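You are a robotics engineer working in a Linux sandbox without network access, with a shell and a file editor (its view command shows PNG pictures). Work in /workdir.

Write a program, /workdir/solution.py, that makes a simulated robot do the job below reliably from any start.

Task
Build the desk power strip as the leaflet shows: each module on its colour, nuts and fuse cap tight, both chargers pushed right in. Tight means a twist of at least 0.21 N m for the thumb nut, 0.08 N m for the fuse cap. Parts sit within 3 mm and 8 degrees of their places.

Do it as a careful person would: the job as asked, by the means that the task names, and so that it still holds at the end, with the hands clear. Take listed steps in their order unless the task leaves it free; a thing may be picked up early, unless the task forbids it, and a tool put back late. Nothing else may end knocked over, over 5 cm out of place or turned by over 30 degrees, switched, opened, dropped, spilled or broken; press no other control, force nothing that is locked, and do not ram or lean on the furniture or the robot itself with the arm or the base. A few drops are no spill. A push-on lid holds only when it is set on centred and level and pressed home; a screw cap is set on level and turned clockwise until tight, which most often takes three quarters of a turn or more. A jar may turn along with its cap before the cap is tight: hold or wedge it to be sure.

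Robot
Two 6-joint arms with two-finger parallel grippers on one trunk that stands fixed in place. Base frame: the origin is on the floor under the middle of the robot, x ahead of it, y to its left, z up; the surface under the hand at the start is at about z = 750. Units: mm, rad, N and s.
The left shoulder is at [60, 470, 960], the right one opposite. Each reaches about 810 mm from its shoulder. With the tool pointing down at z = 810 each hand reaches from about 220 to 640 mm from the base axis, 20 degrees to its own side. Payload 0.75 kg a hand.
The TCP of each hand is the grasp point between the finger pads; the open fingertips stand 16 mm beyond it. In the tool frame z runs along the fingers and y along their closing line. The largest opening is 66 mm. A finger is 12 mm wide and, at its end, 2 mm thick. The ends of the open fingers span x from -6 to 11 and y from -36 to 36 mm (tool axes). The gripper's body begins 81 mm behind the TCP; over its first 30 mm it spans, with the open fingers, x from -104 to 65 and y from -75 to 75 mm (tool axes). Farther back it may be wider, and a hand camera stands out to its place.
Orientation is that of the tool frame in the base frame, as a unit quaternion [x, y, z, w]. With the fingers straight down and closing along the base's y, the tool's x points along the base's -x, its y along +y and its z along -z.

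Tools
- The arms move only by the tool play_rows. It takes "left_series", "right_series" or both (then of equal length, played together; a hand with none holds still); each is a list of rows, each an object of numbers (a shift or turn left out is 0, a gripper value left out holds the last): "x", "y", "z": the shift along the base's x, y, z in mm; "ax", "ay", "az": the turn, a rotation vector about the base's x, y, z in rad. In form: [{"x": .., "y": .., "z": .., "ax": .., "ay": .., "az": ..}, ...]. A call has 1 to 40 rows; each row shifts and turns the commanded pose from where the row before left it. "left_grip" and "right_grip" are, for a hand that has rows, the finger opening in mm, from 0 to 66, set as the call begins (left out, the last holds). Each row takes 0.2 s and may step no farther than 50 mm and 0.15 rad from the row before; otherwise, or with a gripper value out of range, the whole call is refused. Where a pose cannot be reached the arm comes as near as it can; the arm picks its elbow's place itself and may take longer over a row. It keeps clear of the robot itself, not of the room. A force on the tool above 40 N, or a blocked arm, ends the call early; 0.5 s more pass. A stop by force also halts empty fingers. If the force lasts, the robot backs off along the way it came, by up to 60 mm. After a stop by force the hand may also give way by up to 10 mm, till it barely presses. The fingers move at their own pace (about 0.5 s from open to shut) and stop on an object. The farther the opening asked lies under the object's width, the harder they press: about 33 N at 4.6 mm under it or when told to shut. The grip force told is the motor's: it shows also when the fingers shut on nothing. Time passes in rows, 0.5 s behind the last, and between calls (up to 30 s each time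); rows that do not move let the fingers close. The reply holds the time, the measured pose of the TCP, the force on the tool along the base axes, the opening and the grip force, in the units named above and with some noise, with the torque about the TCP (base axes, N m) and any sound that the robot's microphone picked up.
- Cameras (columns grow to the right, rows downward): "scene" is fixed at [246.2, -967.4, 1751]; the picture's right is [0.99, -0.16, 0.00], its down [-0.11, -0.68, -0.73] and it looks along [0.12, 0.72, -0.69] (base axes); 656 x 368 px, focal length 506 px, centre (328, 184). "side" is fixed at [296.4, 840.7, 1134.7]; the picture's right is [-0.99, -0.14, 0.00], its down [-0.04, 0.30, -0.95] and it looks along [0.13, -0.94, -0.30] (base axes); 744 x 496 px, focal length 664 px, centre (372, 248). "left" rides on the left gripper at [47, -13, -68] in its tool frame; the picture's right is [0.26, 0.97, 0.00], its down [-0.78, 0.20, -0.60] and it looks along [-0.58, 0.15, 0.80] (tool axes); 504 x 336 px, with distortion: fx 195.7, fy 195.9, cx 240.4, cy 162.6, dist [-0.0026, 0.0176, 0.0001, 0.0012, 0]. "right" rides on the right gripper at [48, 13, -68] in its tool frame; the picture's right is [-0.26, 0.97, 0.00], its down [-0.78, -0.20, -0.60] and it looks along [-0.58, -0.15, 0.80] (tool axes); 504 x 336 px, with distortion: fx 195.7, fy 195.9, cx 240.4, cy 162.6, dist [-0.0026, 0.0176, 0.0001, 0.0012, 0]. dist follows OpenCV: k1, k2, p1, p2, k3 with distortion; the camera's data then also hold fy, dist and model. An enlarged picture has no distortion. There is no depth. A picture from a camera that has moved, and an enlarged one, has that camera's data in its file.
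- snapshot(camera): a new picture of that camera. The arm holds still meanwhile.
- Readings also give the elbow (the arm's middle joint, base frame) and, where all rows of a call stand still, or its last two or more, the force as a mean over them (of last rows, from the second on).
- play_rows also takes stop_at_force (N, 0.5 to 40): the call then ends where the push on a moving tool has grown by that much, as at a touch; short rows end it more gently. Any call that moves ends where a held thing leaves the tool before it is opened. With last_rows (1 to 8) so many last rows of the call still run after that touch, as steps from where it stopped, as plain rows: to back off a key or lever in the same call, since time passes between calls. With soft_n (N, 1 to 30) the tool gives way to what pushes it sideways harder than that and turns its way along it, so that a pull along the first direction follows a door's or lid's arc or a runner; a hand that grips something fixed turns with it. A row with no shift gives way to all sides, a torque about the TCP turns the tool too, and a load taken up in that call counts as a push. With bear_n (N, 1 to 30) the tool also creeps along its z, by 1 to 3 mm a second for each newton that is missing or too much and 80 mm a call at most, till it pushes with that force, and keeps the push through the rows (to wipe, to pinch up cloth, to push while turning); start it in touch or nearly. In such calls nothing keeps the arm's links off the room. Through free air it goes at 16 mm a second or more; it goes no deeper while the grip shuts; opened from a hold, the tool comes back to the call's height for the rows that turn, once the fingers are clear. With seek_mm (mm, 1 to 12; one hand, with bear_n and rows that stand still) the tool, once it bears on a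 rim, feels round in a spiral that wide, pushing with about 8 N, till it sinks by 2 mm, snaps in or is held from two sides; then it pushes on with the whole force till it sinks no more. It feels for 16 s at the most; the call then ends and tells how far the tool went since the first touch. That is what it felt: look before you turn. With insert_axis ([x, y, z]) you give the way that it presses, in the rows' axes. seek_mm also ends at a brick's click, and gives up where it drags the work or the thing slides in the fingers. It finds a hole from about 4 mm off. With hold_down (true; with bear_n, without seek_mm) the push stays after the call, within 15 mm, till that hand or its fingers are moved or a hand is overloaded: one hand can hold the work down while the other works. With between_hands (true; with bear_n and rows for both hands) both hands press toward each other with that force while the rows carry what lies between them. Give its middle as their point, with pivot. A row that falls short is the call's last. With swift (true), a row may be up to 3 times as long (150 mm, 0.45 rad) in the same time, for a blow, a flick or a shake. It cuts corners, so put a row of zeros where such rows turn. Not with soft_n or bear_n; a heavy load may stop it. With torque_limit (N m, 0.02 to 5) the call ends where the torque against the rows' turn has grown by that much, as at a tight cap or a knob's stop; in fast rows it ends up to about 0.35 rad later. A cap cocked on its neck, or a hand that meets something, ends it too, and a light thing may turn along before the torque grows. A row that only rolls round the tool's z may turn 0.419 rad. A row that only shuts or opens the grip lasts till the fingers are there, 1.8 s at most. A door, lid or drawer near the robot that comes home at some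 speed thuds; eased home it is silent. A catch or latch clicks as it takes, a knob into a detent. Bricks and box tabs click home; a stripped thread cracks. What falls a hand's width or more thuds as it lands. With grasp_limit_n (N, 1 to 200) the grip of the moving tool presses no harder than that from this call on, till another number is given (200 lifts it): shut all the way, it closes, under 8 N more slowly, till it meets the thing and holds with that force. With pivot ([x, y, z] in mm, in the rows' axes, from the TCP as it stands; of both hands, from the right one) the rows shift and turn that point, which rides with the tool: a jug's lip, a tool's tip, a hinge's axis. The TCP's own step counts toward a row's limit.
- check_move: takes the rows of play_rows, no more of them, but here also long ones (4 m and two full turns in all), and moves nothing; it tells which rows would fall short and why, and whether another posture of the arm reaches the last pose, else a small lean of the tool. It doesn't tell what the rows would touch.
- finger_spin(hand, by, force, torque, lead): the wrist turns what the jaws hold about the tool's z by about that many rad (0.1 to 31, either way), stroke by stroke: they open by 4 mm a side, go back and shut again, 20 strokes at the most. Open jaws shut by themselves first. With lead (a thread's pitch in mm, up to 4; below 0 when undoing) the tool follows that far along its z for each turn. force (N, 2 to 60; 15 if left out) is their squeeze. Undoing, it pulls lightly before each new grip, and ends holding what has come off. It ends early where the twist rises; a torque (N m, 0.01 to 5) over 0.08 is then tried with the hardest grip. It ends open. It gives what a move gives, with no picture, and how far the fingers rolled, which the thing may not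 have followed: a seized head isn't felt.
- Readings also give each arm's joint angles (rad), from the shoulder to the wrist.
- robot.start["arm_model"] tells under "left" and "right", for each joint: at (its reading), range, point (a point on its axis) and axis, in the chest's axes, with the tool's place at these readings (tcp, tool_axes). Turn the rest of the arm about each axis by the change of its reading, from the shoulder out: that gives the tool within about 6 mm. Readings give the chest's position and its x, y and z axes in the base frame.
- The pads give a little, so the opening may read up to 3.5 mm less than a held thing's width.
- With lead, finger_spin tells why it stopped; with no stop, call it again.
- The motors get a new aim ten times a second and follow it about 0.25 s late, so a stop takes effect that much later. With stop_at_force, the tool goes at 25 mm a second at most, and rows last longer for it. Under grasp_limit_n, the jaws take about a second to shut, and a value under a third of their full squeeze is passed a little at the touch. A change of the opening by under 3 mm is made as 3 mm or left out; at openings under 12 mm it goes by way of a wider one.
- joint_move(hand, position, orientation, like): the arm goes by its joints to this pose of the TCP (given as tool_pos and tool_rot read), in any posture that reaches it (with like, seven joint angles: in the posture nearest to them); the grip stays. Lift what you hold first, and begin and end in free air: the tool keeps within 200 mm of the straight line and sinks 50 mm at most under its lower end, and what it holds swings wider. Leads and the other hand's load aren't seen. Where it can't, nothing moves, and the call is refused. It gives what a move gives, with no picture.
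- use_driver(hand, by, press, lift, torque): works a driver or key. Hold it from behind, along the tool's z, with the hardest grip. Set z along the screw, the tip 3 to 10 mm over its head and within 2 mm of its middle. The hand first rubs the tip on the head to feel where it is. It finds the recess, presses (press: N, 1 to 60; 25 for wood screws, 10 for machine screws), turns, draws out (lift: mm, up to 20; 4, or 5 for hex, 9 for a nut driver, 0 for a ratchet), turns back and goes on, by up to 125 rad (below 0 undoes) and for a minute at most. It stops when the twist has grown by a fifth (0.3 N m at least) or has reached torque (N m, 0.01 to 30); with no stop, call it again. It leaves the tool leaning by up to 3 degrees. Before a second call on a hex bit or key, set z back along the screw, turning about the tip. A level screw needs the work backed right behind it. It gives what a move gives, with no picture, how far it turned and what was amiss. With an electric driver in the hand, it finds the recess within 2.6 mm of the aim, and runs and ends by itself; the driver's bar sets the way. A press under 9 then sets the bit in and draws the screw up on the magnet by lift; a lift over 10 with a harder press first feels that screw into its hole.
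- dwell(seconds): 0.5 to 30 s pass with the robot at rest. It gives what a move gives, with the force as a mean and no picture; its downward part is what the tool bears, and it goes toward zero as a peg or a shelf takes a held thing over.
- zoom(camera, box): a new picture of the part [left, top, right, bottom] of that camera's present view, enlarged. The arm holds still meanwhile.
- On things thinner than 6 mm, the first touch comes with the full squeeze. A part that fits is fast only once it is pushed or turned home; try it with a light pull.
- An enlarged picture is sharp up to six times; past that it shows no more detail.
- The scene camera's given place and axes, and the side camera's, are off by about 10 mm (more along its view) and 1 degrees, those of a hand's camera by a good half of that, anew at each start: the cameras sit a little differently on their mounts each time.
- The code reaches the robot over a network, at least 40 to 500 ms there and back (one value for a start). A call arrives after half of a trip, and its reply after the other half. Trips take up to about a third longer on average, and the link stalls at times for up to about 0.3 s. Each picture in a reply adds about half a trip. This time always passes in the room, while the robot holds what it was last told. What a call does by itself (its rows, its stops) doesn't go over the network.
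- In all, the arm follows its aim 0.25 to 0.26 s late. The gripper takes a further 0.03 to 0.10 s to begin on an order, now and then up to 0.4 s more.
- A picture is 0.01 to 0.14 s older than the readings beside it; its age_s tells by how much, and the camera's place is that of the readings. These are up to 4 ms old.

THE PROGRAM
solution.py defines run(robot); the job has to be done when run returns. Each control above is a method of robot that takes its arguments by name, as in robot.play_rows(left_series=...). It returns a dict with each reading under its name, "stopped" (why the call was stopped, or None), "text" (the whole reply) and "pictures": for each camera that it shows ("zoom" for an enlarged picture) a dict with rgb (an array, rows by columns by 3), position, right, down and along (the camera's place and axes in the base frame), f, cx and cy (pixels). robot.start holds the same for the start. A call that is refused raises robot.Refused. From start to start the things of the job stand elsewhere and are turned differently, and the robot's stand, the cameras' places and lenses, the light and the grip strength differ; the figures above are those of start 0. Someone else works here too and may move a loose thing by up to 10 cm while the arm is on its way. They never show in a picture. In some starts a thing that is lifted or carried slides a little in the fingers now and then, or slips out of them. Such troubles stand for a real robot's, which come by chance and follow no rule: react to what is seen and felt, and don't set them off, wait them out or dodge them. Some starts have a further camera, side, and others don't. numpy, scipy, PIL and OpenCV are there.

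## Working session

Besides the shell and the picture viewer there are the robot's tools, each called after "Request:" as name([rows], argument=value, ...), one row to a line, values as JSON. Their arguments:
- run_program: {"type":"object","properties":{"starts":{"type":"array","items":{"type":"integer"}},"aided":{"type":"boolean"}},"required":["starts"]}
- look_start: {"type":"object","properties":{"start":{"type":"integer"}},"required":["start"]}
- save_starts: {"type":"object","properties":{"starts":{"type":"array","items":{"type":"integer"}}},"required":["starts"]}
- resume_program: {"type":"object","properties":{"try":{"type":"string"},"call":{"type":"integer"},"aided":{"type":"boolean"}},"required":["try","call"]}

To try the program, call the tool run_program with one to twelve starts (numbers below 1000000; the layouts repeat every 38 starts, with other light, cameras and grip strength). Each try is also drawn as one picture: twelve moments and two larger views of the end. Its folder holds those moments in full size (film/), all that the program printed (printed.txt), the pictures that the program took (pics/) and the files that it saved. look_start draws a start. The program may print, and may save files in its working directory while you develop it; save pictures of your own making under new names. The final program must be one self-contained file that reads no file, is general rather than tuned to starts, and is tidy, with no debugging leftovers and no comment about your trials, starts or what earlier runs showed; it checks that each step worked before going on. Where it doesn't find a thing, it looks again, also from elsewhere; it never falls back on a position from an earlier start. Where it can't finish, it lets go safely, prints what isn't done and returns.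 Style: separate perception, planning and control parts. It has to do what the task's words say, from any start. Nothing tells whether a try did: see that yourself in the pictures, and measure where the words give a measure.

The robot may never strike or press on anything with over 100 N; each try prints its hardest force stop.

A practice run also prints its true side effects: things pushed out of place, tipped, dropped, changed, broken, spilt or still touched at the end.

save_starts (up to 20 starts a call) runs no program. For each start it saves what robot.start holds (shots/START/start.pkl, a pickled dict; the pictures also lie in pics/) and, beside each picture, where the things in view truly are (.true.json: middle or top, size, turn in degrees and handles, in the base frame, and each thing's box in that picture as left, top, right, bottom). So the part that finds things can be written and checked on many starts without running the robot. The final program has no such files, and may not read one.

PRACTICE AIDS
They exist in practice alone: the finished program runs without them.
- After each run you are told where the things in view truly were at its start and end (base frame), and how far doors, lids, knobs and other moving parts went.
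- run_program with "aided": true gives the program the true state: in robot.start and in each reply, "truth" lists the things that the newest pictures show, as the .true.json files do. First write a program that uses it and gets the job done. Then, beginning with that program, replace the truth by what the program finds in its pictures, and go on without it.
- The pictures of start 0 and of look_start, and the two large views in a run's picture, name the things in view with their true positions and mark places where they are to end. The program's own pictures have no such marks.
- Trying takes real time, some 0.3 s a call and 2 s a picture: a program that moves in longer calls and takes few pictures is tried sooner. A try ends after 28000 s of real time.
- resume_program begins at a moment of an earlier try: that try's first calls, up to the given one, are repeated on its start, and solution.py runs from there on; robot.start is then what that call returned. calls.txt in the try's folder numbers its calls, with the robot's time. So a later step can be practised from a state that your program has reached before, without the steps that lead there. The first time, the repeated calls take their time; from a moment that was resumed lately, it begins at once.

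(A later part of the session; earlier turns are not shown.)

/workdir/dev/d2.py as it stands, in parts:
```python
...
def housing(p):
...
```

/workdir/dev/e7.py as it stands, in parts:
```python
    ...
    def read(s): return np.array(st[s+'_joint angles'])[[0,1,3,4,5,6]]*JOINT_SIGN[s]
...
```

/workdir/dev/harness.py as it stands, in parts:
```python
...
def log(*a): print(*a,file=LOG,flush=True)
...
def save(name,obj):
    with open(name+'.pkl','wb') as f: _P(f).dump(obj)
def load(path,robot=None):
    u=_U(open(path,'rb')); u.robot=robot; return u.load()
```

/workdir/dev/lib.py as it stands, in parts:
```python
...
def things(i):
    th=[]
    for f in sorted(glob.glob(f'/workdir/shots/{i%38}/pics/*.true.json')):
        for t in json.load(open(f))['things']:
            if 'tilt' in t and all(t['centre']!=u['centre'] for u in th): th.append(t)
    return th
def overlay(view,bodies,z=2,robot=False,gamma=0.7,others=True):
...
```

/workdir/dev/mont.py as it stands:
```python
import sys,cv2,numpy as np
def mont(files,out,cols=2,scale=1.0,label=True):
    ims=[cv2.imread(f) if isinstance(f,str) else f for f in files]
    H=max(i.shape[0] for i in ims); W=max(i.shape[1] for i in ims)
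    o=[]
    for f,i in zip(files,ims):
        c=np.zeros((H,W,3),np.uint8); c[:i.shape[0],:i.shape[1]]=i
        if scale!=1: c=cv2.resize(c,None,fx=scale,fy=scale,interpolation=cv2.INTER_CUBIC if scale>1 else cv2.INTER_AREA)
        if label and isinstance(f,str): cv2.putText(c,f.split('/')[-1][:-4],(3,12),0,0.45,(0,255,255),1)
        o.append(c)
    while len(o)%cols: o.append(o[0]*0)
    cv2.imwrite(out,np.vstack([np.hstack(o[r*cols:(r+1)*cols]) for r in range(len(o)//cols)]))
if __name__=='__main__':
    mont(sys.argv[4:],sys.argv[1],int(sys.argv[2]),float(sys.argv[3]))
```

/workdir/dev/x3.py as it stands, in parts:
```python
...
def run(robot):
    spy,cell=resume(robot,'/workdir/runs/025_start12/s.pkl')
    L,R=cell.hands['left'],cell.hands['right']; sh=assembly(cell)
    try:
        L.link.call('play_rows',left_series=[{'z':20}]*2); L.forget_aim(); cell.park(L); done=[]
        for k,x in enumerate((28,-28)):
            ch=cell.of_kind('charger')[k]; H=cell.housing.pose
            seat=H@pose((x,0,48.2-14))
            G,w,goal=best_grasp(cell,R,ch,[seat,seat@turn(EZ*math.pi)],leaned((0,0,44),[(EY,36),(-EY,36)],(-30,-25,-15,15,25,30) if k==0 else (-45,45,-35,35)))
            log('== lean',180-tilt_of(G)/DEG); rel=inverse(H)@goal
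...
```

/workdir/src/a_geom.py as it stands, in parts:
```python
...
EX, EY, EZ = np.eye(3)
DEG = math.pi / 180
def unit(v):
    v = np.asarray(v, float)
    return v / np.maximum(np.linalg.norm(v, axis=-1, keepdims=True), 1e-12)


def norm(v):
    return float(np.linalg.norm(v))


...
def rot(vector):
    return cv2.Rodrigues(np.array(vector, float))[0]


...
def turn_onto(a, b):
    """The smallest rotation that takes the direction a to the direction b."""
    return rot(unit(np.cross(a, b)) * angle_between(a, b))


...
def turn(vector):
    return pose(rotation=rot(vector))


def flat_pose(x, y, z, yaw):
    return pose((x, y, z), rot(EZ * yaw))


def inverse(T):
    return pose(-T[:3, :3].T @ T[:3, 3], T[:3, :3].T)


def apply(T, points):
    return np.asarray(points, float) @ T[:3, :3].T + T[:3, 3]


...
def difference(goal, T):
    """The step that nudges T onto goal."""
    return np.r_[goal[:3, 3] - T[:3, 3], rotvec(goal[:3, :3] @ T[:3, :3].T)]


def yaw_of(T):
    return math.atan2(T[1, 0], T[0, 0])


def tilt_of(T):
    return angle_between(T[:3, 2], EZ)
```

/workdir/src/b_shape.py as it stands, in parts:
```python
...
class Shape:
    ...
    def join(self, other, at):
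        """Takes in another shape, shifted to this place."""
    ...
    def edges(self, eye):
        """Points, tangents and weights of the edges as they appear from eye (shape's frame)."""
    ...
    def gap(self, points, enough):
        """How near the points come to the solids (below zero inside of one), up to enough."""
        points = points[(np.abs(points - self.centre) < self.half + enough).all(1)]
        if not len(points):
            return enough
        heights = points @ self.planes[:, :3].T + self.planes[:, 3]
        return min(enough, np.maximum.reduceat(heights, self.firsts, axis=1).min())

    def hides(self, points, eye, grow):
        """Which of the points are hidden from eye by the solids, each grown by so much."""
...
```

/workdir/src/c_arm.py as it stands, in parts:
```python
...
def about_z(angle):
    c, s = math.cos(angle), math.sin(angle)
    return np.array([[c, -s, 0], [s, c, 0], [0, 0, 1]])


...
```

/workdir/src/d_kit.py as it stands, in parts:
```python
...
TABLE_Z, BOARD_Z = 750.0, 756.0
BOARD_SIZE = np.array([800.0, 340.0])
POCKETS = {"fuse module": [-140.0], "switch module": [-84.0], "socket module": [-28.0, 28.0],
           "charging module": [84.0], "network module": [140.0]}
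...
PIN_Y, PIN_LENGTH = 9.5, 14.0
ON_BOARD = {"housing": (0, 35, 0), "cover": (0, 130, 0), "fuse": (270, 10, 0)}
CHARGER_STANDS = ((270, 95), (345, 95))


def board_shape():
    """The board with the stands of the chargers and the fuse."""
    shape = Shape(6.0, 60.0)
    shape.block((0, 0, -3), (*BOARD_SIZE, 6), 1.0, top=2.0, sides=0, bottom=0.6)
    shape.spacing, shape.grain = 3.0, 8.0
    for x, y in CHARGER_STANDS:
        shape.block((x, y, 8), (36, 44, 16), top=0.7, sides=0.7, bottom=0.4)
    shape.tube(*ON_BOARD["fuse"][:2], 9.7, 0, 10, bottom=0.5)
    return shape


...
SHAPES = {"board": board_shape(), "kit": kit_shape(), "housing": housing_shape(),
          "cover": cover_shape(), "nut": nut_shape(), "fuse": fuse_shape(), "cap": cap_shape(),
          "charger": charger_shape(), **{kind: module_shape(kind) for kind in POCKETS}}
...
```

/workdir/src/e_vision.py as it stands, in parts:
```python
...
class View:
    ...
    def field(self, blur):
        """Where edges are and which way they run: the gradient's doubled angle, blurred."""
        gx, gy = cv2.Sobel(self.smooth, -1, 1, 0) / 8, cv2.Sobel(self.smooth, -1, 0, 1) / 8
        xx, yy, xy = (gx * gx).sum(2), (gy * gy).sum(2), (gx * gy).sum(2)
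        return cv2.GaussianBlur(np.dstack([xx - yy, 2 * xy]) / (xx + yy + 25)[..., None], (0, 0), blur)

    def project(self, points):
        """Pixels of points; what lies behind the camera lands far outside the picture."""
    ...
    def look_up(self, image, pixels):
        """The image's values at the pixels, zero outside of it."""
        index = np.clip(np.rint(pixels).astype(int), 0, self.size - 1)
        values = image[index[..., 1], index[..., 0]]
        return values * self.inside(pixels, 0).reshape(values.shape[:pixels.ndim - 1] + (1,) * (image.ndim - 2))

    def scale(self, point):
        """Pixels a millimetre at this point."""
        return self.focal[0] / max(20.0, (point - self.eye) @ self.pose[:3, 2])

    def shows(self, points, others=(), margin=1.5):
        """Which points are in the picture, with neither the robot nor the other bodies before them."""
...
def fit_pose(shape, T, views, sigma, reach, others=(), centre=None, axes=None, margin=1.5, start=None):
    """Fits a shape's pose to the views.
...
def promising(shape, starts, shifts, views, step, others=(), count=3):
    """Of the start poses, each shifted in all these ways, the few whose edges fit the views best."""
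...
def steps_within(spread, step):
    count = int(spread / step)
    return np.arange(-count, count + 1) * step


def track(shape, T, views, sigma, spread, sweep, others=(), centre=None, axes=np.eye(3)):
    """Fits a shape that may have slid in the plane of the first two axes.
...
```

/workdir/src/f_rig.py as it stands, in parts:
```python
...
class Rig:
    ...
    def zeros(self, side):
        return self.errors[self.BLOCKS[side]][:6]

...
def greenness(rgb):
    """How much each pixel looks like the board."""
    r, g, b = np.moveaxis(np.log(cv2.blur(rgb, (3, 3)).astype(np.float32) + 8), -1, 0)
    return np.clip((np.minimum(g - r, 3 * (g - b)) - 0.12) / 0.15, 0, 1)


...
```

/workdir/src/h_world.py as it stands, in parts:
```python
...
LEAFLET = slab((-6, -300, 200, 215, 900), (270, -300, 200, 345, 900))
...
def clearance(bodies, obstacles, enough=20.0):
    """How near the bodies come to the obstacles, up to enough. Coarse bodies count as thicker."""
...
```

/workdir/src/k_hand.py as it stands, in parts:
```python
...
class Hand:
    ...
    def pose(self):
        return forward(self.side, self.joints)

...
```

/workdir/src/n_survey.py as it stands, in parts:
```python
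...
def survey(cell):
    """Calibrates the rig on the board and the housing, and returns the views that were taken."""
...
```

```bash
cd /workdir; cat > src/g_find.py <<'EOF'


# ======================================================================================
# Perception: finding the loose parts by their colours and their edges.
# ======================================================================================

def ramp(values, none, full):
    return np.clip((values - none) / (full - none), 0, 1)


def likeness(colour, rgb, board_light):
    """How much these pixel values look like a colour, from 0 to 1."""
    r, g, b = np.moveaxis(np.log(rgb + 8), -1, 0)
    light = rgb.mean(-1) / board_light
    grey = ramp(np.abs(r - g), 0.3, 0.17) * ramp(np.abs(b - g), 0.4, 0.25)
    return {"yellow": ramp(g - b, 0.45, 0.75) * ramp(r - g, -0.15, 0) * ramp(r - g, 0.8, 0.55),
            "red": ramp(r - g, 0.5, 0.8),
            "green": ramp(g - r, 0.4, 0.6) * ramp(g - b, 0.22, 0.42),
            "blue": ramp(b - g, 0.2, 0.4),
            "white": grey * ramp(light, 0.9, 1.5),
            "black": grey * ramp(light, 1.1, 0.7)}[colour]


def colour_at(colour, view, points):
    """How much the view shows a colour at each of these points."""
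    sample = view.rgb[::4, ::4]
    board = sample[greenness(sample) > 0.7]
    light = np.median(board.mean(1)) if len(board) > 200 else 65.0
    return likeness(colour, view.look_up(view.smooth, view.project(points)), light)


def colour_match(kind, T, views, others):
    """How much a part at this pose has its kind's colour in the views."""
    shape, shares = SHAPES[kind], []
    for view in views:
        eye = apply(inverse(T), view.eye)
        facing = (unit(eye - shape.skin) * shape.normals).sum(1) > 0.3
        points = (shape.skin - shape.normals)[facing][::3]
        points = apply(T, points[~shape.hides(points, eye, -1.5)])
        shares += list(colour_at(COLOURS[kind], view, points[view.shows(points, others)]))
    return np.mean(shares) if shares else 0.0


def ground_at(board, point):
    """The height of the board or the table under a point."""
    return BOARD_Z if (np.abs(apply(inverse(board), point)[:2]) < BOARD_SIZE / 2).all() else TABLE_Z


def resting(kind, rotation, point, ground):
    """The pose of a part that lies on the ground, turned so, with its middle over the point."""
    shape = SHAPES[kind]
    lowest = ((shape.skin - shape.centre) @ rotation[2]).min()
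    return pose((point[0], point[1], ground - lowest), rotation) @ pose(-shape.centre)


def trued(kind, T):
    """The same pose, a round part being spun about its axis till its y lies level."""
    if kind not in ROUND or math.sin(tilt_of(T)) < 0.02:
        return T
    return T @ turn(EZ * math.atan2(T[2, 1], T[2, 0]))


def laid_flat(kind, T, board):
    """The pose in which a part near T lies flat on the ground or in its stand, or None if it doesn't."""
    T = trued(kind, T)
    middle = apply(T, SHAPES[kind].centre)
    axis = np.abs(T[2, :3]).argmax()
    up = T[:3, axis] * np.sign(T[2, axis])
    sunk = IN_STAND.get(kind, 0.0) if T[2, 2] > 0.9 else 0.0
    flat = resting(kind, turn_onto(up, EZ) @ T[:3, :3], middle, ground_at(board, middle) + sunk)
    off = difference(flat @ pose(SHAPES[kind].centre), T @ pose(SHAPES[kind].centre))
    return flat if abs(off[2]) < 2.5 and norm(off[3:]) * SHAPES[kind].radius < 2.0 else None


def likely_rotations(kind, usual):
    """The ways in which a part may be turned: as it mostly lies, or else in any way."""
    if not usual:
        count = 70 if kind in ROUND else 160
        rotations = list(Rotation.random(count, random_state=1).as_matrix())
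    else:
        rotations = []
    for rest in USUAL_RESTS[kind] if usual else RESTS[kind]:
        upright = abs(rest[2, 2]) > 0.9
        yaws = [0] if upright and kind in ROUND else range(0, 180 if upright else 360, 15)
        rotations += [about_z(yaw * DEG) @ rest for yaw in yaws]
    return rotations


def best_views(views, point, others, count):
    """The views that show the surroundings of a point best."""
    ball = point + 14 * np.vstack([np.eye(3), -np.eye(3)[:2]])
    worth = [view.shows(ball, others).mean() ** 2 * min(view.scale(point), 1.5) for view in views]
    return [views[k] for k in np.argsort(worth)[::-1][:count] if worth[k] > 0.05]


Sighting = collections.namedtuple("Sighting", "score kind pose")


def identify(kind, point, views, board, others, usual):
    """The best pose for a part of this kind near a point."""
    shape = SHAPES[kind]
    views = best_views(views, point, others, 6)
    if not views:
        return Sighting(0.0, kind, None)
    ground = ground_at(board, point)
    starts = [resting(kind, rotation, point, ground) for rotation in likely_rotations(kind, usual)]
    shifts = np.array([(x, y, z) for x in steps_within(16, 4) for y in steps_within(16, 4)
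                       for z in ((0,) if usual else (0, 6))])
    starts = promising(shape, starts, shifts, views[:4], 4.0, others, 3 if usual else 8)
    if kind in IN_STAND:
        stands = [board @ pose((x, y, IN_STAND[kind])) for x, y in STANDS[kind]]
        starts += [T for T in stands if norm(T[:2, 3] - point[:2]) < 30]
    fit = max((fit_pose(shape, T, views, (6, 6, 5, 0.2, 0.2, 0.2), 6, others) for T in starts),
              key=lambda fit: fit.support)
    fit = fit_pose(shape, fit.pose, views, (6, 6, 5, 0.2, 0.2, 0.2), 3, others)
    colour = ramp(colour_match(kind, fit.pose, views, others), 0.05, 0.35) if kind in COLOURS else 1.0
    return Sighting(fit.support * colour * ramp(fit.count, 20, 80), kind, fit.pose)


def likely_spots(colours, views, board, others):
    """For each colour, the places where the views show it together with edges, the likeliest first."""
    xs, ys = np.arange(-620, 621, 5.0), np.arange(-200, 301, 5.0)
    grid = apply(board, np.stack(np.meshgrid(xs, ys, [12.0], indexing="ij"), -1).reshape(-1, 3))
    seen, busy, tinted = np.zeros(len(grid)), np.zeros(len(grid)), np.zeros((len(colours), len(grid)))
    for view in views:
        shown = view.shows(grid, others, 4.0)
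        points = grid[shown]
        seen[shown] += 1
        busy[shown] += view.look_up(cv2.blur(np.linalg.norm(view.field(1.0), axis=2), (5, 5)), view.project(points))
        for row, colour in zip(tinted, colours):
            row[shown] += colour_at(colour, view, points)

    def spread(values, width):
        return cv2.GaussianBlur((values / (seen + 0.5)).reshape(len(xs), len(ys)), (0, 0), width).ravel()

    spots = {}
    for row, colour in zip(tinted, colours):
        worth = spread(row, 1.5) ** 2 * spread(busy, 2.0) ** (2 if colour == "white" else 1)
        spots[colour] = []
        while len(spots[colour]) < 7 and worth.max() > 0.004:
            spots[colour].append(grid[worth.argmax()])
            worth[np.linalg.norm(grid - spots[colour][-1], axis=1) < 30] = 0
    return spots


def find_parts(kinds, views, board, others):
    """Sightings of as many of these parts as the views show; others are the bodies already known."""
    wanted, others, found = list(kinds), list(others), []
    for usual, least in ((True, 0.62), (True, 0.55), (False, 0.5)):
        colours = [COLOURS[kind] for kind in wanted]
        spots = likely_spots(sorted(set(colours)), views, board, others) if wanted else {}
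        sightings = [identify(kind, spot, views, board, others, usual) for kind in sorted(set(wanted))
                     for spot in spots[COLOURS[kind]][:colours.count(COLOURS[kind]) + 1 + usual]]
        for sighting in sorted(sightings, key=lambda sighting: -sighting.score):
            body = (SHAPES[sighting.kind], sighting.pose)
            if sighting.score > least and sighting.kind in wanted and clearance([body], others) > -4:
                wanted.remove(sighting.kind)
                others.append(body)
                found.append(sighting)
    return found
EOF
python3 - <<'EOF'
p='/workdir/src/d_kit.py'; s=open(p).read()
s=s.replace('''ON_BOARD = {"housing": (0, 35, 0), "cover": (0, 130, 0), "fuse": (270, 10, 0)}
CHARGER_STANDS = ((270, 95), (345, 95))
''','''ON_BOARD = {"housing": (0, 35, 0), "cover": (0, 130, 0)}
STANDS = {"charger": ((270, 95), (345, 95)), "fuse": ((270, 10),)}
IN_STAND = {"charger": 2.0, "fuse": 0.0}
COLOURS = {"fuse module": "yellow", "switch module": "red", "socket module": "white", "charging module": "green",
           "network module": "blue", "nut": "yellow", "cap": "black", "charger": "black"}
ROUND = ("nut", "fuse", "cap")

# The rotations in which a part lies still, and those in which it is mostly found.
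UPRIGHT, ON_SIDE, ON_EDGE, UPSIDE_DOWN = np.eye(3), rot(-90 * DEG * EY), rot(90 * DEG * EX), rot(math.pi * EY)
RESTS = {"nut": (UPRIGHT, UPSIDE_DOWN), "fuse": (ON_SIDE,), "cap": (UPRIGHT, ON_SIDE, UPSIDE_DOWN),
         "charger": (ON_SIDE, ON_EDGE, UPSIDE_DOWN), "cover": (UPRIGHT,),
         **{kind: (UPRIGHT, ON_SIDE, ON_EDGE, UPSIDE_DOWN) for kind in POCKETS}}
USUAL_RESTS = {kind: rests[:2 if kind in ("nut", "cap") else 1] for kind, rests in RESTS.items()}
''')
s=s.replace("in CHARGER_STANDS:",'in STANDS["charger"]:').replace('*ON_BOARD["fuse"][:2]','*STANDS["fuse"][0]')
open(p,'w').write(s)
EOF
cat > dev/t14.py <<'EOF'
exec(open('/workdir/dev/lib.py').read())
KINDS={'cover frame':'cover','thumb nut':'nut','phone charger':'charger','fuse cap':'cap'}
WANT=[k for k in POCKETS for _ in POCKETS[k]]+['nut','nut','cap','charger','charger']
for i in map(int,sys.argv[1:]):
    cell,views,n=load(glob.glob(f'/workdir/runs/0[12][68]_start{i}/survey.pkl')[0])
    t=time.time(); B=cell.board.pose; others=[cell.board.body,cell.housing.body]
    c=track(SHAPES['cover'],B@pose(ON_BOARD['cover']),best_views(views,apply(B,(0,130,10)),[],5),(4,4,.5,.002,.002,.02),20,.06,others)
    others.append((SHAPES['cover'],c.pose))
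    found=find_parts(WANT,views,B,others); t=time.time()-t
    th=things(i); h=[t for t in th if t['name']=='strip housing'][0]; D=cell.housing.pose@inverse(flat_pose(*h['centre'][:2],756,yaw_of(cell.housing.pose))@pose((3.5,0,0)))
    out=[]
    for s in found:
        m=apply(s.pose,SHAPES[s.kind].centre); tt=min([t for t in th if KINDS.get(t['name'],t['name'])==s.kind],key=lambda t:norm(apply(D,t['centre'])-m))
        e=norm(apply(D,tt['centre'])-m); fl=laid_flat(s.kind,s.pose,B) is not None
        out.append('%s %.2f'%(s.kind[:4]+('M' if 'module' in s.kind else ''),s.score)+(' e%.0f'%e if e>5 else '')+('' if fl else ' t%.0f/%d'%(tilt_of(s.pose)/DEG,tt['tilt'])))
    print(i,'%.0fs'%t,len(found),'cover %.2f'%c.support,'|',', '.join(out),flush=True)
    save(f'/tmp/found{i}',[tuple(s) for s in found]+[(c.support,'cover',c.pose)])
EOF
export OMP_NUM_THREADS=1; (python3 dev/t14.py 1 2 3 5 12 16 17 > /tmp/a.txt 2>&1 & python3 dev/t14.py 19 20 27 29 31 36 37 > /tmp/b.txt 2>&1; wait); cat /tmp/a.txt /tmp/b.txt
```

```text
1 37s 9 cover 0.78 | fuseM 0.83, switM 0.73, charM 0.70, netwM 0.69, nut 0.68, nut 0.63, cap 0.60 e261 t89/90, sockM 0.60 e234 t137/0, sockM 0.60 e365 t134/0
2 33s 10 cover 0.84 | fuseM 0.84, switM 0.83, nut 0.82, charM 0.80, netwM 0.79, cap 0.73 t88/89, nut 0.73, char 0.65 e98 t114/90, sockM 0.63 e424 t131/0, sockM 0.60 e306 t137/0
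3 32s 11 cover 0.67 | char 0.69, switM 0.68, nut 0.67, fuseM 0.67, netwM 0.66 t12/12, charM 0.64, nut 0.66, cap 0.60, char 0.57 e404 t96/0, sockM 0.57 e319 t146/0, sockM 0.53 e360 t148/0
5 26s 11 cover 0.78 | char 0.84, fuseM 0.83, switM 0.82, nut 0.82, char 0.74, netwM 0.73, nut 0.72, charM 0.70 t15/15, cap 0.70, sockM 0.60 e274 t133/0, sockM 0.56 e286 t124/0
12 29s 9 cover 0.79 | fuseM 0.83, switM 0.80, nut 0.80, nut 0.79, netwM 0.77 t14/12, charM 0.74, cap 0.63, sockM 0.58 e270 t136/0, sockM 0.57 e335 t130/0
16 33s 10 cover 0.77 | switM 0.74, nut 0.71, netwM 0.70, charM 0.69, nut 0.68, fuseM 0.66, cap 0.64 e539 t90/90, char 0.85 e400 t89/40, sockM 0.58 e284 t136/0, sockM 0.52 e361 t136/0
17 33s 10 cover 0.69 | nut 0.88, switM 0.86, fuseM 0.84, netwM 0.78, nut 0.77, charM 0.75, cap 0.70, char 0.61 t39/42, sockM 0.61 e246 t152/0, sockM 0.52 e425 t128/0
19 34s 10 cover 0.70 | switM 0.73, nut 0.73, cap 0.72, netwM 0.69, fuseM 0.68, charM 0.68 t3/0, nut 0.62, sockM 0.62 e223 t155/0, sockM 0.53 e349 t156/0, char 0.53 e7 t43/30
20 24s 11 cover 0.85 | fuseM 0.84, nut 0.80, nut 0.77, charM 0.76, switM 0.76 t12/13, netwM 0.74 e5 t13/14, char 0.69 e5 t87/90, char 0.65 e8 t91/90, cap 0.65 e7, sockM 0.59 e259 t135/0, sockM 0.57 e231 t130/0
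27 39s 9 cover 0.82 | switM 0.83, fuseM 0.83, nut 0.81, nut 0.80, cap 0.78, charM 0.77, netwM 0.72, sockM 0.62 e210 t140/0, sockM 0.59 e252 t140/0
29 35s 7 cover 0.74 | fuseM 0.78, nut 0.77, switM 0.77, cap 0.76, nut 0.68, netwM 0.67 t3/0, charM 0.66
31 35s 9 cover 0.82 | switM 0.85, nut 0.84, fuseM 0.82, nut 0.79, charM 0.77, cap 0.72, netwM 0.64, char 0.83 t10/10, sockM 0.68 e253 t130/0
36 34s 10 cover 0.82 | nut 0.87, fuseM 0.86, charM 0.84, switM 0.82, nut 0.79, netwM 0.77, char 0.76, cap 0.74, sockM 0.61 e317 t140/0, sockM 0.51 e329 t146/0
37 29s 10 cover 0.88 | nut 0.81, fuseM 0.81, switM 0.79, char 0.79 e5 t100/99, nut 0.76, netwM 0.75, charM 0.74, cap 0.70, sockM 0.66 e270 t143/0, sockM 0.62 e293 t148/0
```

```bash
cd /workdir; cat > dev/t15.py <<'EOF'
exec(open('/workdir/dev/lib.py').read())
rows=[]
for i in map(int,sys.argv[1:]):
    cell,views,n=load(glob.glob(f'/workdir/runs/0[12][68]_start{i}/survey.pkl')[0]); board=cell.board.pose
    others=[cell.board.body,cell.housing.body,(SHAPES['cover'],board@pose(ON_BOARD['cover']))]
    xs, ys = np.arange(-620, 621, 5.0), np.arange(-200, 301, 5.0)
    grid = apply(board, np.stack(np.meshgrid(xs, ys, [12.0], indexing="ij"), -1).reshape(-1, 3))
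    acc=np.zeros((len(grid),7))
    for view in views:
        sh=view.shows(grid,others,4.0); P=grid[sh]
        acc[sh]+=np.c_[np.ones(len(P)),view.look_up(view.smooth,view.project(P)),view.look_up(cv2.blur(np.linalg.norm(view.field(1.0), axis=2), (5, 5)), view.project(P)),colour_at('white',view,P),colour_at('black',view,P)]
    m=(acc[:,1:]/(acc[:,:1]+.5)).reshape(len(xs),len(ys),6).transpose(1,0,2)[::-1]
    ims=[m[...,2::-1]*1.3]+[np.dstack([m[...,k]*s]*3) for k,s in((3,500),(4,255),(5,255))]
    rows.append(np.hstack(ims))
cv2.imwrite('/tmp/m.png',cv2.resize(np.clip(np.vstack(rows),0,255).astype(np.uint8),None,fx=1.8,fy=1.8))
EOF
python3 dev/t15.py 1 12 29 16
```

```text
(no output)
```

View /tmp/m.png

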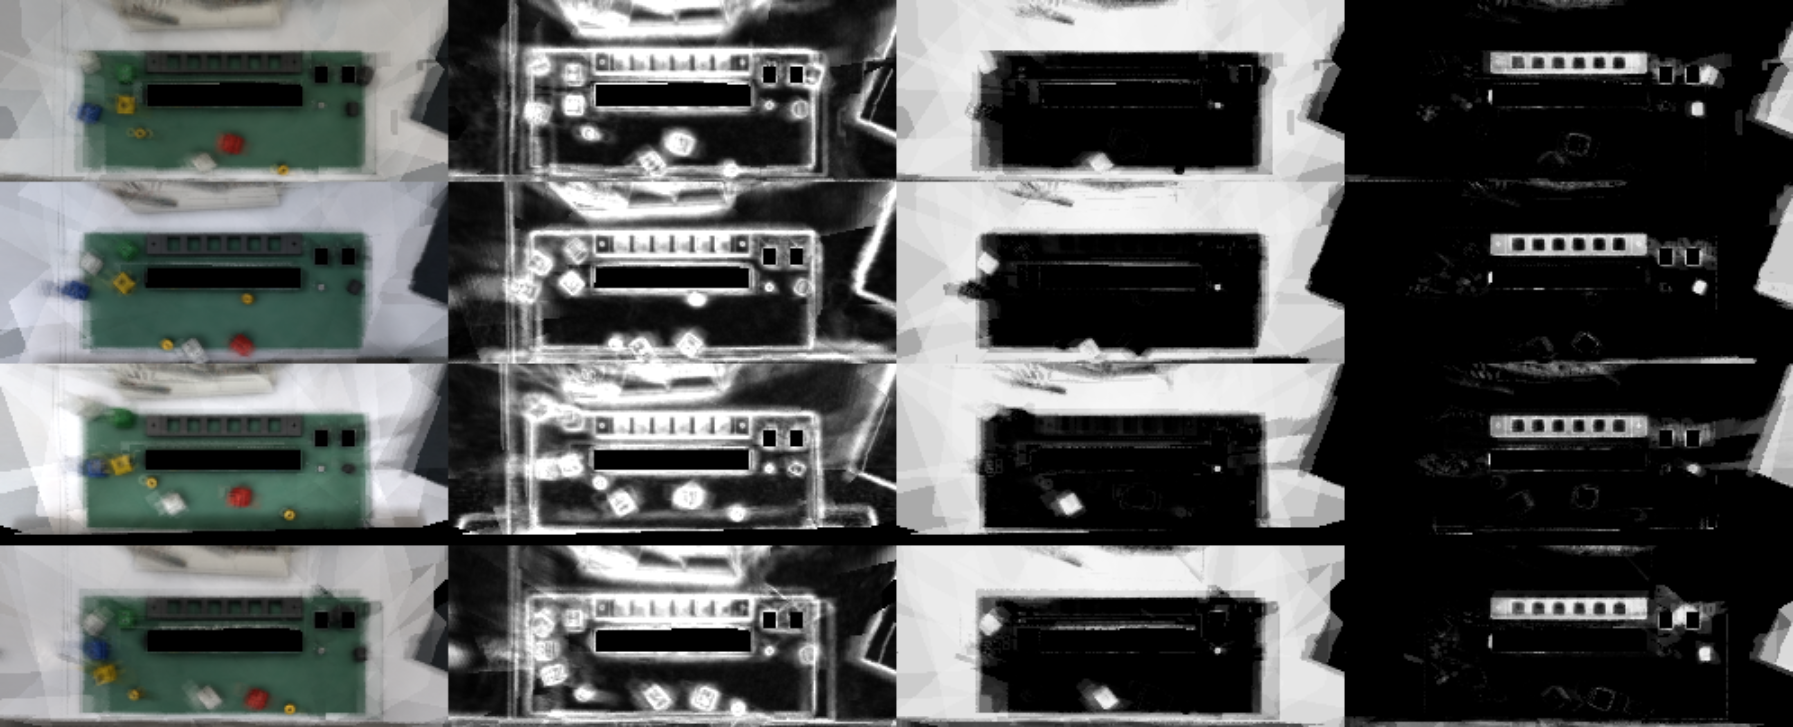

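```bash
cd /workdir; python3 - <<'EOF'
p='/workdir/src/g_find.py'; s=open(p).read()
a=s.index('def likely_spots'); b=s.index('def find_parts')
s=s[:a]+'''def likely_spots(colours, views, board, others):
    """For each colour, the places where the views show it together with edges, the likeliest first."""
    xs, ys = np.arange(-620, 621, 5.0), np.arange(-190, 301, 5.0)
    on_board = np.stack(np.meshgrid(xs, ys, [18.0], indexing="ij"), -1).reshape(-1, 3)
    grid, free = apply(board, on_board), np.ones(len(on_board), bool)
    others = others + [(LEAFLET, board)]
    for shape, T in others:
        if shape is not SHAPES["board"]:
            free &= ~shape.hides(apply(inverse(T), grid - 15 * EZ), apply(inverse(T), 1e6 * EZ), 3.0)
    seen, busy, tinted = np.zeros(len(grid)), np.zeros(len(grid)), np.zeros((len(colours), len(grid)))
    for view in views:
        shown = view.shows(grid, others, 4.0) & free
        points = grid[shown]
        seen[shown] += 1
        busy[shown] += view.look_up(cv2.blur(np.linalg.norm(view.field(1.0), axis=2), (5, 5)), view.project(points))
        for row, colour in zip(tinted, colours):
            row[shown] += colour_at(colour, view, points)

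    def spread(values, width):
        return cv2.GaussianBlur((values / (seen + 0.5)).reshape(len(xs), len(ys)), (0, 0), width).ravel()

    near_board = 1 / (1 + (np.maximum(np.abs(on_board[:, :2]) - BOARD_SIZE / 2, 0) ** 2).sum(1) / 60 ** 2)
    spots = {}
    for row, colour in zip(tinted, colours):
        standing_out = np.maximum(spread(row, 1.5) - (0.5 if colour == "white" else 1.0) * spread(row, 7.0), 0)
        worth = standing_out * spread(busy, 2.0) ** (2 if colour == "white" else 1) * near_board
        spots[colour] = []
        while len(spots[colour]) < 7 and worth.max() > 0.005:
            spots[colour].append(grid[worth.argmax()])
            worth[np.linalg.norm(grid - spots[colour][-1], axis=1) < 30] = 0
    return spots


'''+s[b:]
open(p,'w').write(s)
EOF
export OMP_NUM_THREADS=1; (python3 dev/t14.py 1 2 3 5 12 16 17 > /tmp/a.txt 2>&1 & python3 dev/t14.py 19 20 27 29 31 36 37 > /tmp/b.txt 2>&1; wait); cat /tmp/a.txt /tmp/b.txt
```

```text
1 34s 10 cover 0.78 | fuseM 0.83, switM 0.73, sockM 0.71, charM 0.69, netwM 0.69, nut 0.68, nut 0.63, cap 0.63, char 0.61, sockM 0.51 e282 t39/0
2 24s 11 cover 0.84 | char 0.89 e386 t91/90, fuseM 0.85, char 0.84 e174 t90/90, sockM 0.84, switM 0.83, nut 0.82, charM 0.80, netwM 0.78, cap 0.73, nut 0.73, sockM 0.62 e293 t126/0
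3 21s 11 cover 0.67 | char 0.69, char 0.69, switM 0.68, sockM 0.68, fuseM 0.68, nut 0.67, sockM 0.66, netwM 0.65 t14/12, charM 0.64, cap 0.60, nut 0.69 t49/49
5 24s 11 cover 0.78 | char 0.84, char 0.84, sockM 0.84, fuseM 0.82, switM 0.82, nut 0.82, netwM 0.73, nut 0.71, charM 0.70 t15/15, cap 0.65, sockM 0.57 e255 t124/0
12 26s 9 cover 0.79 | sockM 0.84, fuseM 0.83, sockM 0.82, switM 0.81, nut 0.80, nut 0.78, netwM 0.77 t12/12, charM 0.75, cap 0.63
16 31s 10 cover 0.77 | fuseM 0.76, char 0.76 e218 t92/40, switM 0.74, charM 0.71, nut 0.71, sockM 0.70, netwM 0.70, nut 0.68, cap 0.64 e539 t88/90, char 0.80 e278 t94/40
17 33s 10 cover 0.69 | nut 0.88, sockM 0.86, switM 0.86, fuseM 0.84, netwM 0.78, nut 0.77, charM 0.75, char 0.73 e308 t90/3, cap 0.70, char 0.61 t39/42
19 25s 11 cover 0.70 | char 0.75 e351 t87/0, switM 0.74, sockM 0.72, nut 0.72, sockM 0.71, fuseM 0.71, netwM 0.69, charM 0.68 t3/0, cap 0.65, nut 0.61, char 0.55 t42/30
20 28s 11 cover 0.85 | char 0.85 e141 t90/90, fuseM 0.84, nut 0.80, nut 0.77, charM 0.76, netwM 0.76 t14/14, switM 0.75 t13/13, char 0.68 e5 t87/90, cap 0.62 e423 t90/90, sockM 0.59 e255 t127/0, sockM 0.55 e258 t137/0
27 35s 9 cover 0.82 | char 0.85 t101/99, switM 0.83, fuseM 0.83, nut 0.80, nut 0.79, cap 0.78, charM 0.77, netwM 0.72, sockM 0.62 e209 t140/0
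29 27s 9 cover 0.74 | nut 0.77, switM 0.77, cap 0.76, sockM 0.73, fuseM 0.71, sockM 0.70, nut 0.68, charM 0.64, netwM 0.63 t4/0
31 23s 11 cover 0.82 | char 0.86, switM 0.85, sockM 0.82, sockM 0.82, fuseM 0.81, nut 0.81, charM 0.77, nut 0.75, cap 0.72, netwM 0.65, char 0.80 t10/10
36 43s 9 cover 0.82 | nut 0.87, fuseM 0.86, charM 0.84, switM 0.83, nut 0.79, netwM 0.78, cap 0.60 e615 t86/90, sockM 0.63 e317 t128/0, sockM 0.56 e313 t138/0
37 15s 11 cover 0.88 | char 0.85 e308 t91/0, sockM 0.84, sockM 0.84, nut 0.81, fuseM 0.81, switM 0.80, char 0.77 t100/99, nut 0.76, netwM 0.75, charM 0.74, cap 0.70
```

```bash
cd /workdir; cat > dev/t16.py <<'EOF'
exec(open('/workdir/dev/lib.py').read())
ims=[]
for i in map(int,sys.argv[1:]):
    cell,views,n=load(glob.glob(f'/workdir/runs/0[12][68]_start{i}/survey.pkl')[0]); B=cell.board.pose; found=load(f'/tmp/found{i}.pkl')
    others=[cell.board.body,cell.housing.body,(SHAPES['cover'],found[-1][2])]
    sp=likely_spots(['white','black'],views,B,others)
    print(i,{c:[tuple(int(x) for x in apply(inverse(B),p)[:2]) for p in v] for c,v in sp.items()})
    th=things(i); b=[t for t in th if t['name']=='strip housing'][0]; Bt=flat_pose(*b['centre'][:2],756,b['yaw']*DEG)@pose((3.5,-35,0))
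    print('   true',[(t['name'][:6],*[int(x) for x in apply(inverse(Bt),t['centre'])[:2]]) for t in th if t['name'] in('socket module','phone charger','fuse cap')])
    for s,k,T in found:
        if k in('socket module','charger','cap'):
            m=apply(T,SHAPES[k].centre); loc=apply(inverse(B),m)
            if abs(loc[0])>450 or abs(loc[1])>185:
                print('   false',k,loc); v=best_views(views,m,others,1)[0]; p=v.project(m); im=overlay(v,[(SHAPES[k],T)],z=2); x,y=np.clip(p*2,110,v.size*2-110).astype(int); ims.append(im[y-110:y+110,x-110:x+110])
cv2.imwrite('/tmp/m.png',np.hstack(ims[:8]))
EOF
python3 dev/t16.py 2 12 20 36
```

```text
2 {'white': [(-94, 194), (-144, 189), (-59, 194), (-144, -74), (-29, 199), (-174, 184), (-354, 69)], 'black': [(414, 9), (374, 99), (134, 134), (-79, 134), (399, 79), (-139, 139), (79, 139)]}
   true [('socket', -364, 74), ('socket', -150, -85), ('phone ', 285, 45), ('phone ', 387, 95), ('fuse c', 424, 6)]
   false socket module [-109.37  213.06   18.78]
12 {'white': [(-354, 75), (-74, -160), (-190, 200), (-130, 200), (-380, 95), (-384, 65), (-104, -160)], 'black': [(359, 9), (269, 85), (344, 85), (404, -190), (369, 105), (-80, 140), (-140, 140)]}
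   true [('socket', -367, 77), ('socket', -85, -162), ('phone ', 270, 92), ('phone ', 345, 92), ('fuse c', 362, 6)]
20 {'white': [(-139, 194), (-109, 189), (29, 185), (69, 185), (-174, 194), (0, 189), (-79, 184)], 'black': [(79, 140), (139, 139), (234, 40), (294, 64), (329, 65), (-79, 140), (24, 139)]}
   true [('socket', -384, 132), ('socket', -80, -41), ('phone ', 244, 46), ('phone ', 308, 69), ('fuse c', 473, -30)]
   false socket module [-140.33  208.99   30.68]
36 {'white': [(-100, 190), (-130, 190), (-70, 190), (-160, 190), (-20, 190), (90, 195), (35, 190)], 'black': [(-140, 135), (270, 85), (25, 135), (-80, 135), (-30, 135), (80, 135), (370, 70)]}
   true [('socket', -382, 45), ('socket', -97, -103), ('phone ', 269, 96), ('phone ', 382, 73), ('fuse c', 459, 5)]
   false socket module [-116.56  216.6    11.99]
   false socket module [-62.04 207.77  22.89]
```

View /tmp/m.png

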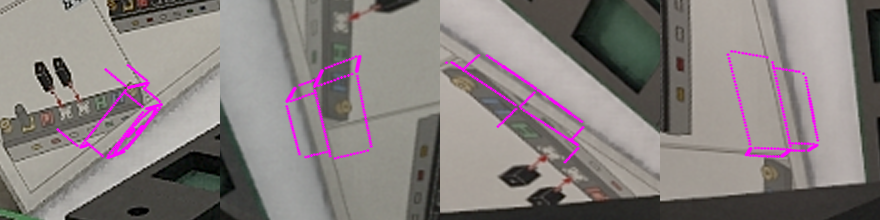

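```bash
cd /workdir; python3 - <<'EOF'
p='/workdir/src/g_find.py'; s=open(p).read()
s=s.replace('''    others = others + [(LEAFLET, board)]
    for shape, T in others:
        if shape is not SHAPES["board"]:
            free &= ~shape.hides(apply(inverse(T), grid - 15 * EZ), apply(inverse(T), 1e6 * EZ), 3.0)
''','''    for shape, T in others:
        free &= (np.abs(apply(inverse(T), grid - 10 * EZ) - shape.centre) > shape.half + 3).any(1)
    others = others + [(LEAFLET, board @ pose(-45 * EY))]
''')
s=s.replace('''    """Sightings of as many of these parts as the views show; others are the bodies already known."""''','''    """Sightings of as many of these parts as the views show; others are the bodies known on the board."""''')
s=s.replace('''    views = best_views(views, point, others, 6)
''','''    others = others + [(SHAPES["board"], board)]
    views = best_views(views, point, others, 6)
''')
open(p,'w').write(s)
p='/workdir/dev/t14.py'; s=open(p).read()
s=s.replace("others=[cell.board.body,cell.housing.body]","others=[cell.housing.body]")
open(p,'w').write(s)
EOF
export OMP_NUM_THREADS=1; (python3 dev/t14.py 1 2 3 5 12 16 17 > /tmp/a.txt 2>&1 & python3 dev/t14.py 19 20 27 29 31 36 37 > /tmp/b.txt 2>&1; wait); cat /tmp/a.txt /tmp/b.txt
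```

```text
1 17s 11 cover 0.78 | fuseM 0.83, switM 0.73, char 0.71, sockM 0.71, charM 0.69, netwM 0.69, nut 0.68, sockM 0.64, nut 0.63, cap 0.63, char 0.61
2 14s 11 cover 0.84 | fuseM 0.85, sockM 0.84, sockM 0.84, switM 0.83, nut 0.82, charM 0.80, netwM 0.78, cap 0.73, nut 0.73, char 0.72, char 0.70
3 19s 11 cover 0.67 | char 0.78, char 0.69, switM 0.68, sockM 0.68, sockM 0.68, fuseM 0.68, nut 0.67, netwM 0.65 t14/12, charM 0.64, cap 0.60, nut 0.69 t49/49
5 14s 11 cover 0.78 | char 0.84, char 0.84, sockM 0.84, fuseM 0.82, switM 0.82, nut 0.82, sockM 0.81, netwM 0.73, nut 0.71, charM 0.70 t15/15, cap 0.65
12 14s 11 cover 0.79 | sockM 0.84, char 0.83, char 0.83, fuseM 0.83, sockM 0.82, switM 0.81, nut 0.80, nut 0.78, netwM 0.77 t12/12, charM 0.75, cap 0.63
16 31s 11 cover 0.77 | fuseM 0.76, switM 0.74, charM 0.71, nut 0.71, sockM 0.70, netwM 0.70, nut 0.68, sockM 0.66, char 0.63, cap 0.54, char 0.53 t38/40
17 13s 11 cover 0.69 | nut 0.88, sockM 0.86, switM 0.86, sockM 0.85, fuseM 0.84, netwM 0.78, nut 0.77, char 0.76 t4/3, char 0.76 t4/3, charM 0.75, cap 0.70
19 23s 11 cover 0.70 | char 0.75 t1/0, switM 0.74, sockM 0.72, nut 0.72, sockM 0.71, fuseM 0.71, netwM 0.69, charM 0.68 t3/0, cap 0.65, nut 0.61, char 0.51 e196 t59/30
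20 13s 11 cover 0.85 | sockM 0.86, sockM 0.85, fuseM 0.84, nut 0.80, nut 0.77, charM 0.76, netwM 0.76 t14/14, switM 0.75 t13/13, char 0.68 e5 t87/90, char 0.65 e8 t91/90, cap 0.63 e8
27 14s 11 cover 0.82 | char 0.92, char 0.85 t101/99, switM 0.83, sockM 0.83, sockM 0.83, fuseM 0.83, nut 0.80, nut 0.79, cap 0.78, charM 0.77, netwM 0.72
29 14s 11 cover 0.74 | char 0.84, char 0.84, nut 0.77, switM 0.77, cap 0.76, sockM 0.73, fuseM 0.71, sockM 0.70, nut 0.68, charM 0.64, netwM 0.63 t4/0
31 14s 11 cover 0.82 | char 0.86, char 0.86, switM 0.85, sockM 0.82, sockM 0.82, fuseM 0.81, nut 0.81, charM 0.77, nut 0.75, cap 0.72, netwM 0.65
36 13s 11 cover 0.82 | char 0.88, char 0.87, nut 0.87, fuseM 0.86, sockM 0.85, sockM 0.85, charM 0.84, switM 0.83, nut 0.79, netwM 0.78, cap 0.74
37 13s 11 cover 0.88 | sockM 0.84, sockM 0.84, char 0.82, nut 0.81, fuseM 0.81, switM 0.80, char 0.77 t100/99, nut 0.76, netwM 0.75, charM 0.74, cap 0.70
```

```bash
cd /workdir; python3 - <<'EOF'
p='/workdir/src/g_find.py'; s=open(p).read()
s=s.replace('''    starts = promising(shape, starts, shifts, views[:4], 4.0, others, 3 if usual else 8)
''','''    starts = promising(shape, starts, shifts, views[:3], 4.0, others, 3 if usual else 12)
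    if not usual:
        middle, tips = pose(shape.centre), np.random.default_rng(0).normal(0, 0.2, (12, 3))
        starts += [T @ middle @ turn(tip) @ inverse(middle) for T in starts for tip in tips]
        starts = promising(shape, starts, np.array(list(itertools.product((-3, 0, 3), repeat=3))), views, 3.0, others, 6)
''')
s=s.replace('''            body = (SHAPES[sighting.kind], sighting.pose)
            if sighting.score > least and sighting.kind in wanted and clearance([body], others) > -4:
                wanted.remove(sighting.kind)
                others.append(body)
''','''            body = (SHAPES[sighting.kind], sighting.pose)
            if sighting.score > least and sighting.kind in wanted and not overlaps(body, others):
                wanted.remove(sighting.kind)
                others.append(body)
''')
s=s.replace('''def find_parts(''','''def overlaps(body, others):
    shape, T = body
    core = apply(T, shape.centre + 0.6 * (shape.skin - shape.centre))
    return any(other.gap(apply(inverse(place), core), 1.0) < 0 for other, place in others)


def find_parts(''')
s=s.replace("for usual, least in ((True, 0.62), (True, 0.55), (False, 0.5)):","for usual, least in ((True, 0.65), (True, 0.56), (False, 0.53)):")
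open(p,'w').write(s)
EOF
export OMP_NUM_THREADS=1; (python3 dev/t14.py 3 16  > /tmp/a.txt 2>&1 & python3 dev/t14.py 17 19 20 > /tmp/b.txt 2>&1; wait); cat /tmp/a.txt /tmp/b.txt
cat > dev/t17.py <<'EOF'
exec(open('/workdir/dev/lib.py').read())
ims=[]
for i in map(int,sys.argv[1:]):
    cell,views,n=load(glob.glob(f'/workdir/runs/0[12][68]_start{i}/survey.pkl')[0]); B=cell.board.pose; found=load(f'/tmp/found{i}.pkl')
    m=apply(B,(310,60,15)); col=[]
    for v in best_views(views,m,[],2):
        p=v.project(m); im=overlay(v,[(SHAPES[k],T) for s,k,T in found],z=2); x,y=np.clip(p*2,150,v.size*2-150).astype(int); col.append(im[y-150:y+150,x-150:x+150])
    ims.append(np.vstack(col))
cv2.imwrite('/tmp/m.png',np.hstack(ims[:8]))
EOF
python3 dev/t17.py 16 17 19 20
```

```text
3 25s 11 cover 0.67 | char 0.78, char 0.69, switM 0.68, sockM 0.68, fuseM 0.68, nut 0.67, sockM 0.66, netwM 0.65 t14/12, charM 0.64, cap 0.60, nut 0.69 t49/49
16 40s 11 cover 0.77 | fuseM 0.76, switM 0.74, charM 0.71, nut 0.71, sockM 0.70, netwM 0.70, nut 0.68, sockM 0.66, char 0.63, cap 0.54 t91/90, char 0.53 t38/40
17 25s 11 cover 0.69 | nut 0.88, sockM 0.86, switM 0.86, fuseM 0.84, nut 0.77, netwM 0.77, char 0.76 t4/3, charM 0.75, sockM 0.73, cap 0.70, char 0.64 t40/42
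19 24s 11 cover 0.70 | char 0.75 t1/0, switM 0.74, sockM 0.72, nut 0.72, fuseM 0.71, netwM 0.69, charM 0.68 t3/0, sockM 0.67, cap 0.65, nut 0.61, char 0.73 t29/30
20 16s 11 cover 0.85 | sockM 0.86, fuseM 0.84, sockM 0.81, nut 0.80, nut 0.77, charM 0.76, switM 0.76 t13/13, netwM 0.76 t14/14, char 0.68 e5 t87/90, char 0.65 e8 t91/90, cap 0.63 e8
```

View /tmp/m.png

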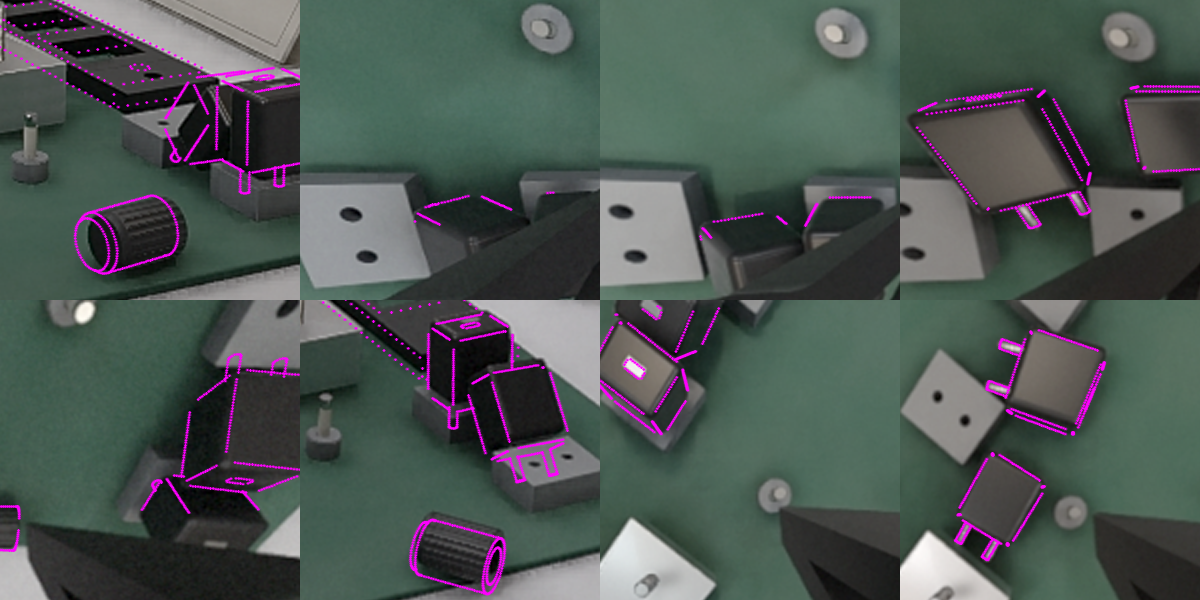

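```bash
cd /workdir; ls runs/025_start12/*.png | tr '\n' ' ' | sed 's#runs/025_start12/##g'; cat > dev/t18.py <<'EOF'
exec(open('/workdir/dev/lib.py').read())
ims=[]
for i in (1,3,16,17,19,20,36,12):
    cell,views,n=load(glob.glob(f'/workdir/runs/0[12][68]_start{i}/survey.pkl')[0]); found=load(f'/tmp/found{i}.pkl')
    T=[T for s,k,T in found if k=='cap'][0]; m=apply(T,SHAPES['cap'].centre); col=[]
    vs=best_views(views,m,[],8); sc=[(unit(v.eye-m)@T[:3,2]) for v in vs]
    for v in (vs[np.argmax(sc)],vs[np.argmin(sc)]):
        p=v.project(m); r=int(26*v.scale(m)); x,y=np.clip(p,r,v.size-r).astype(int); im=(255*(v.rgb[y-r:y+r,x-r:x+r,::-1]/255.)**0.5).astype(np.uint8); col.append(cv2.resize(im,(150,150),interpolation=cv2.INTER_CUBIC))
    F=T@pose((0,0,36))@turn(EY*math.pi)
    print(i,[round(fit_pose(SHAPES['cap'],X,vs[:6],(3,3,3,.1,.1,.1),3).support,2) for X in (T,F)],round(math.atan2(T[1,2],T[0,2])/DEG),[t['yaw'] for t in things(i) if t['name']=='fuse cap'])
    ims.append(np.vstack(col))
cv2.imwrite('/tmp/m.png',np.hstack(ims))
EOF
python3 dev/t18.py
```

```text
film.png o001_cap.png o002_cap.png o003_fit.png o004_inhand.png o005_inhand.png o006_taker.png o007_taker.png o008_side.png o009_inhand.png o010_inhand.png o011_neck.png o012_on.png o013_nut.png o014_nut.png o015_nut.png o016_nut.png 1 [np.float64(0.61), np.float64(0.58)] 1 [4.0]
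3 [np.float64(0.6), np.float64(0.57)] -10 [54.0]
16 [np.float64(0.53), np.float64(0.47)] -173 [-168.0]
17 [np.float64(0.7), np.float64(0.66)] 127 [-41.0]
19 [np.float64(0.71), np.float64(0.71)] -151 [121.0]
20 [np.float64(0.63), np.float64(0.65)] 165 [-111.0]
36 [np.float64(0.74), np.float64(0.7)] -139 [131.0]
12 [np.float64(0.63), np.float64(0.62)] 151 [129.0]
```

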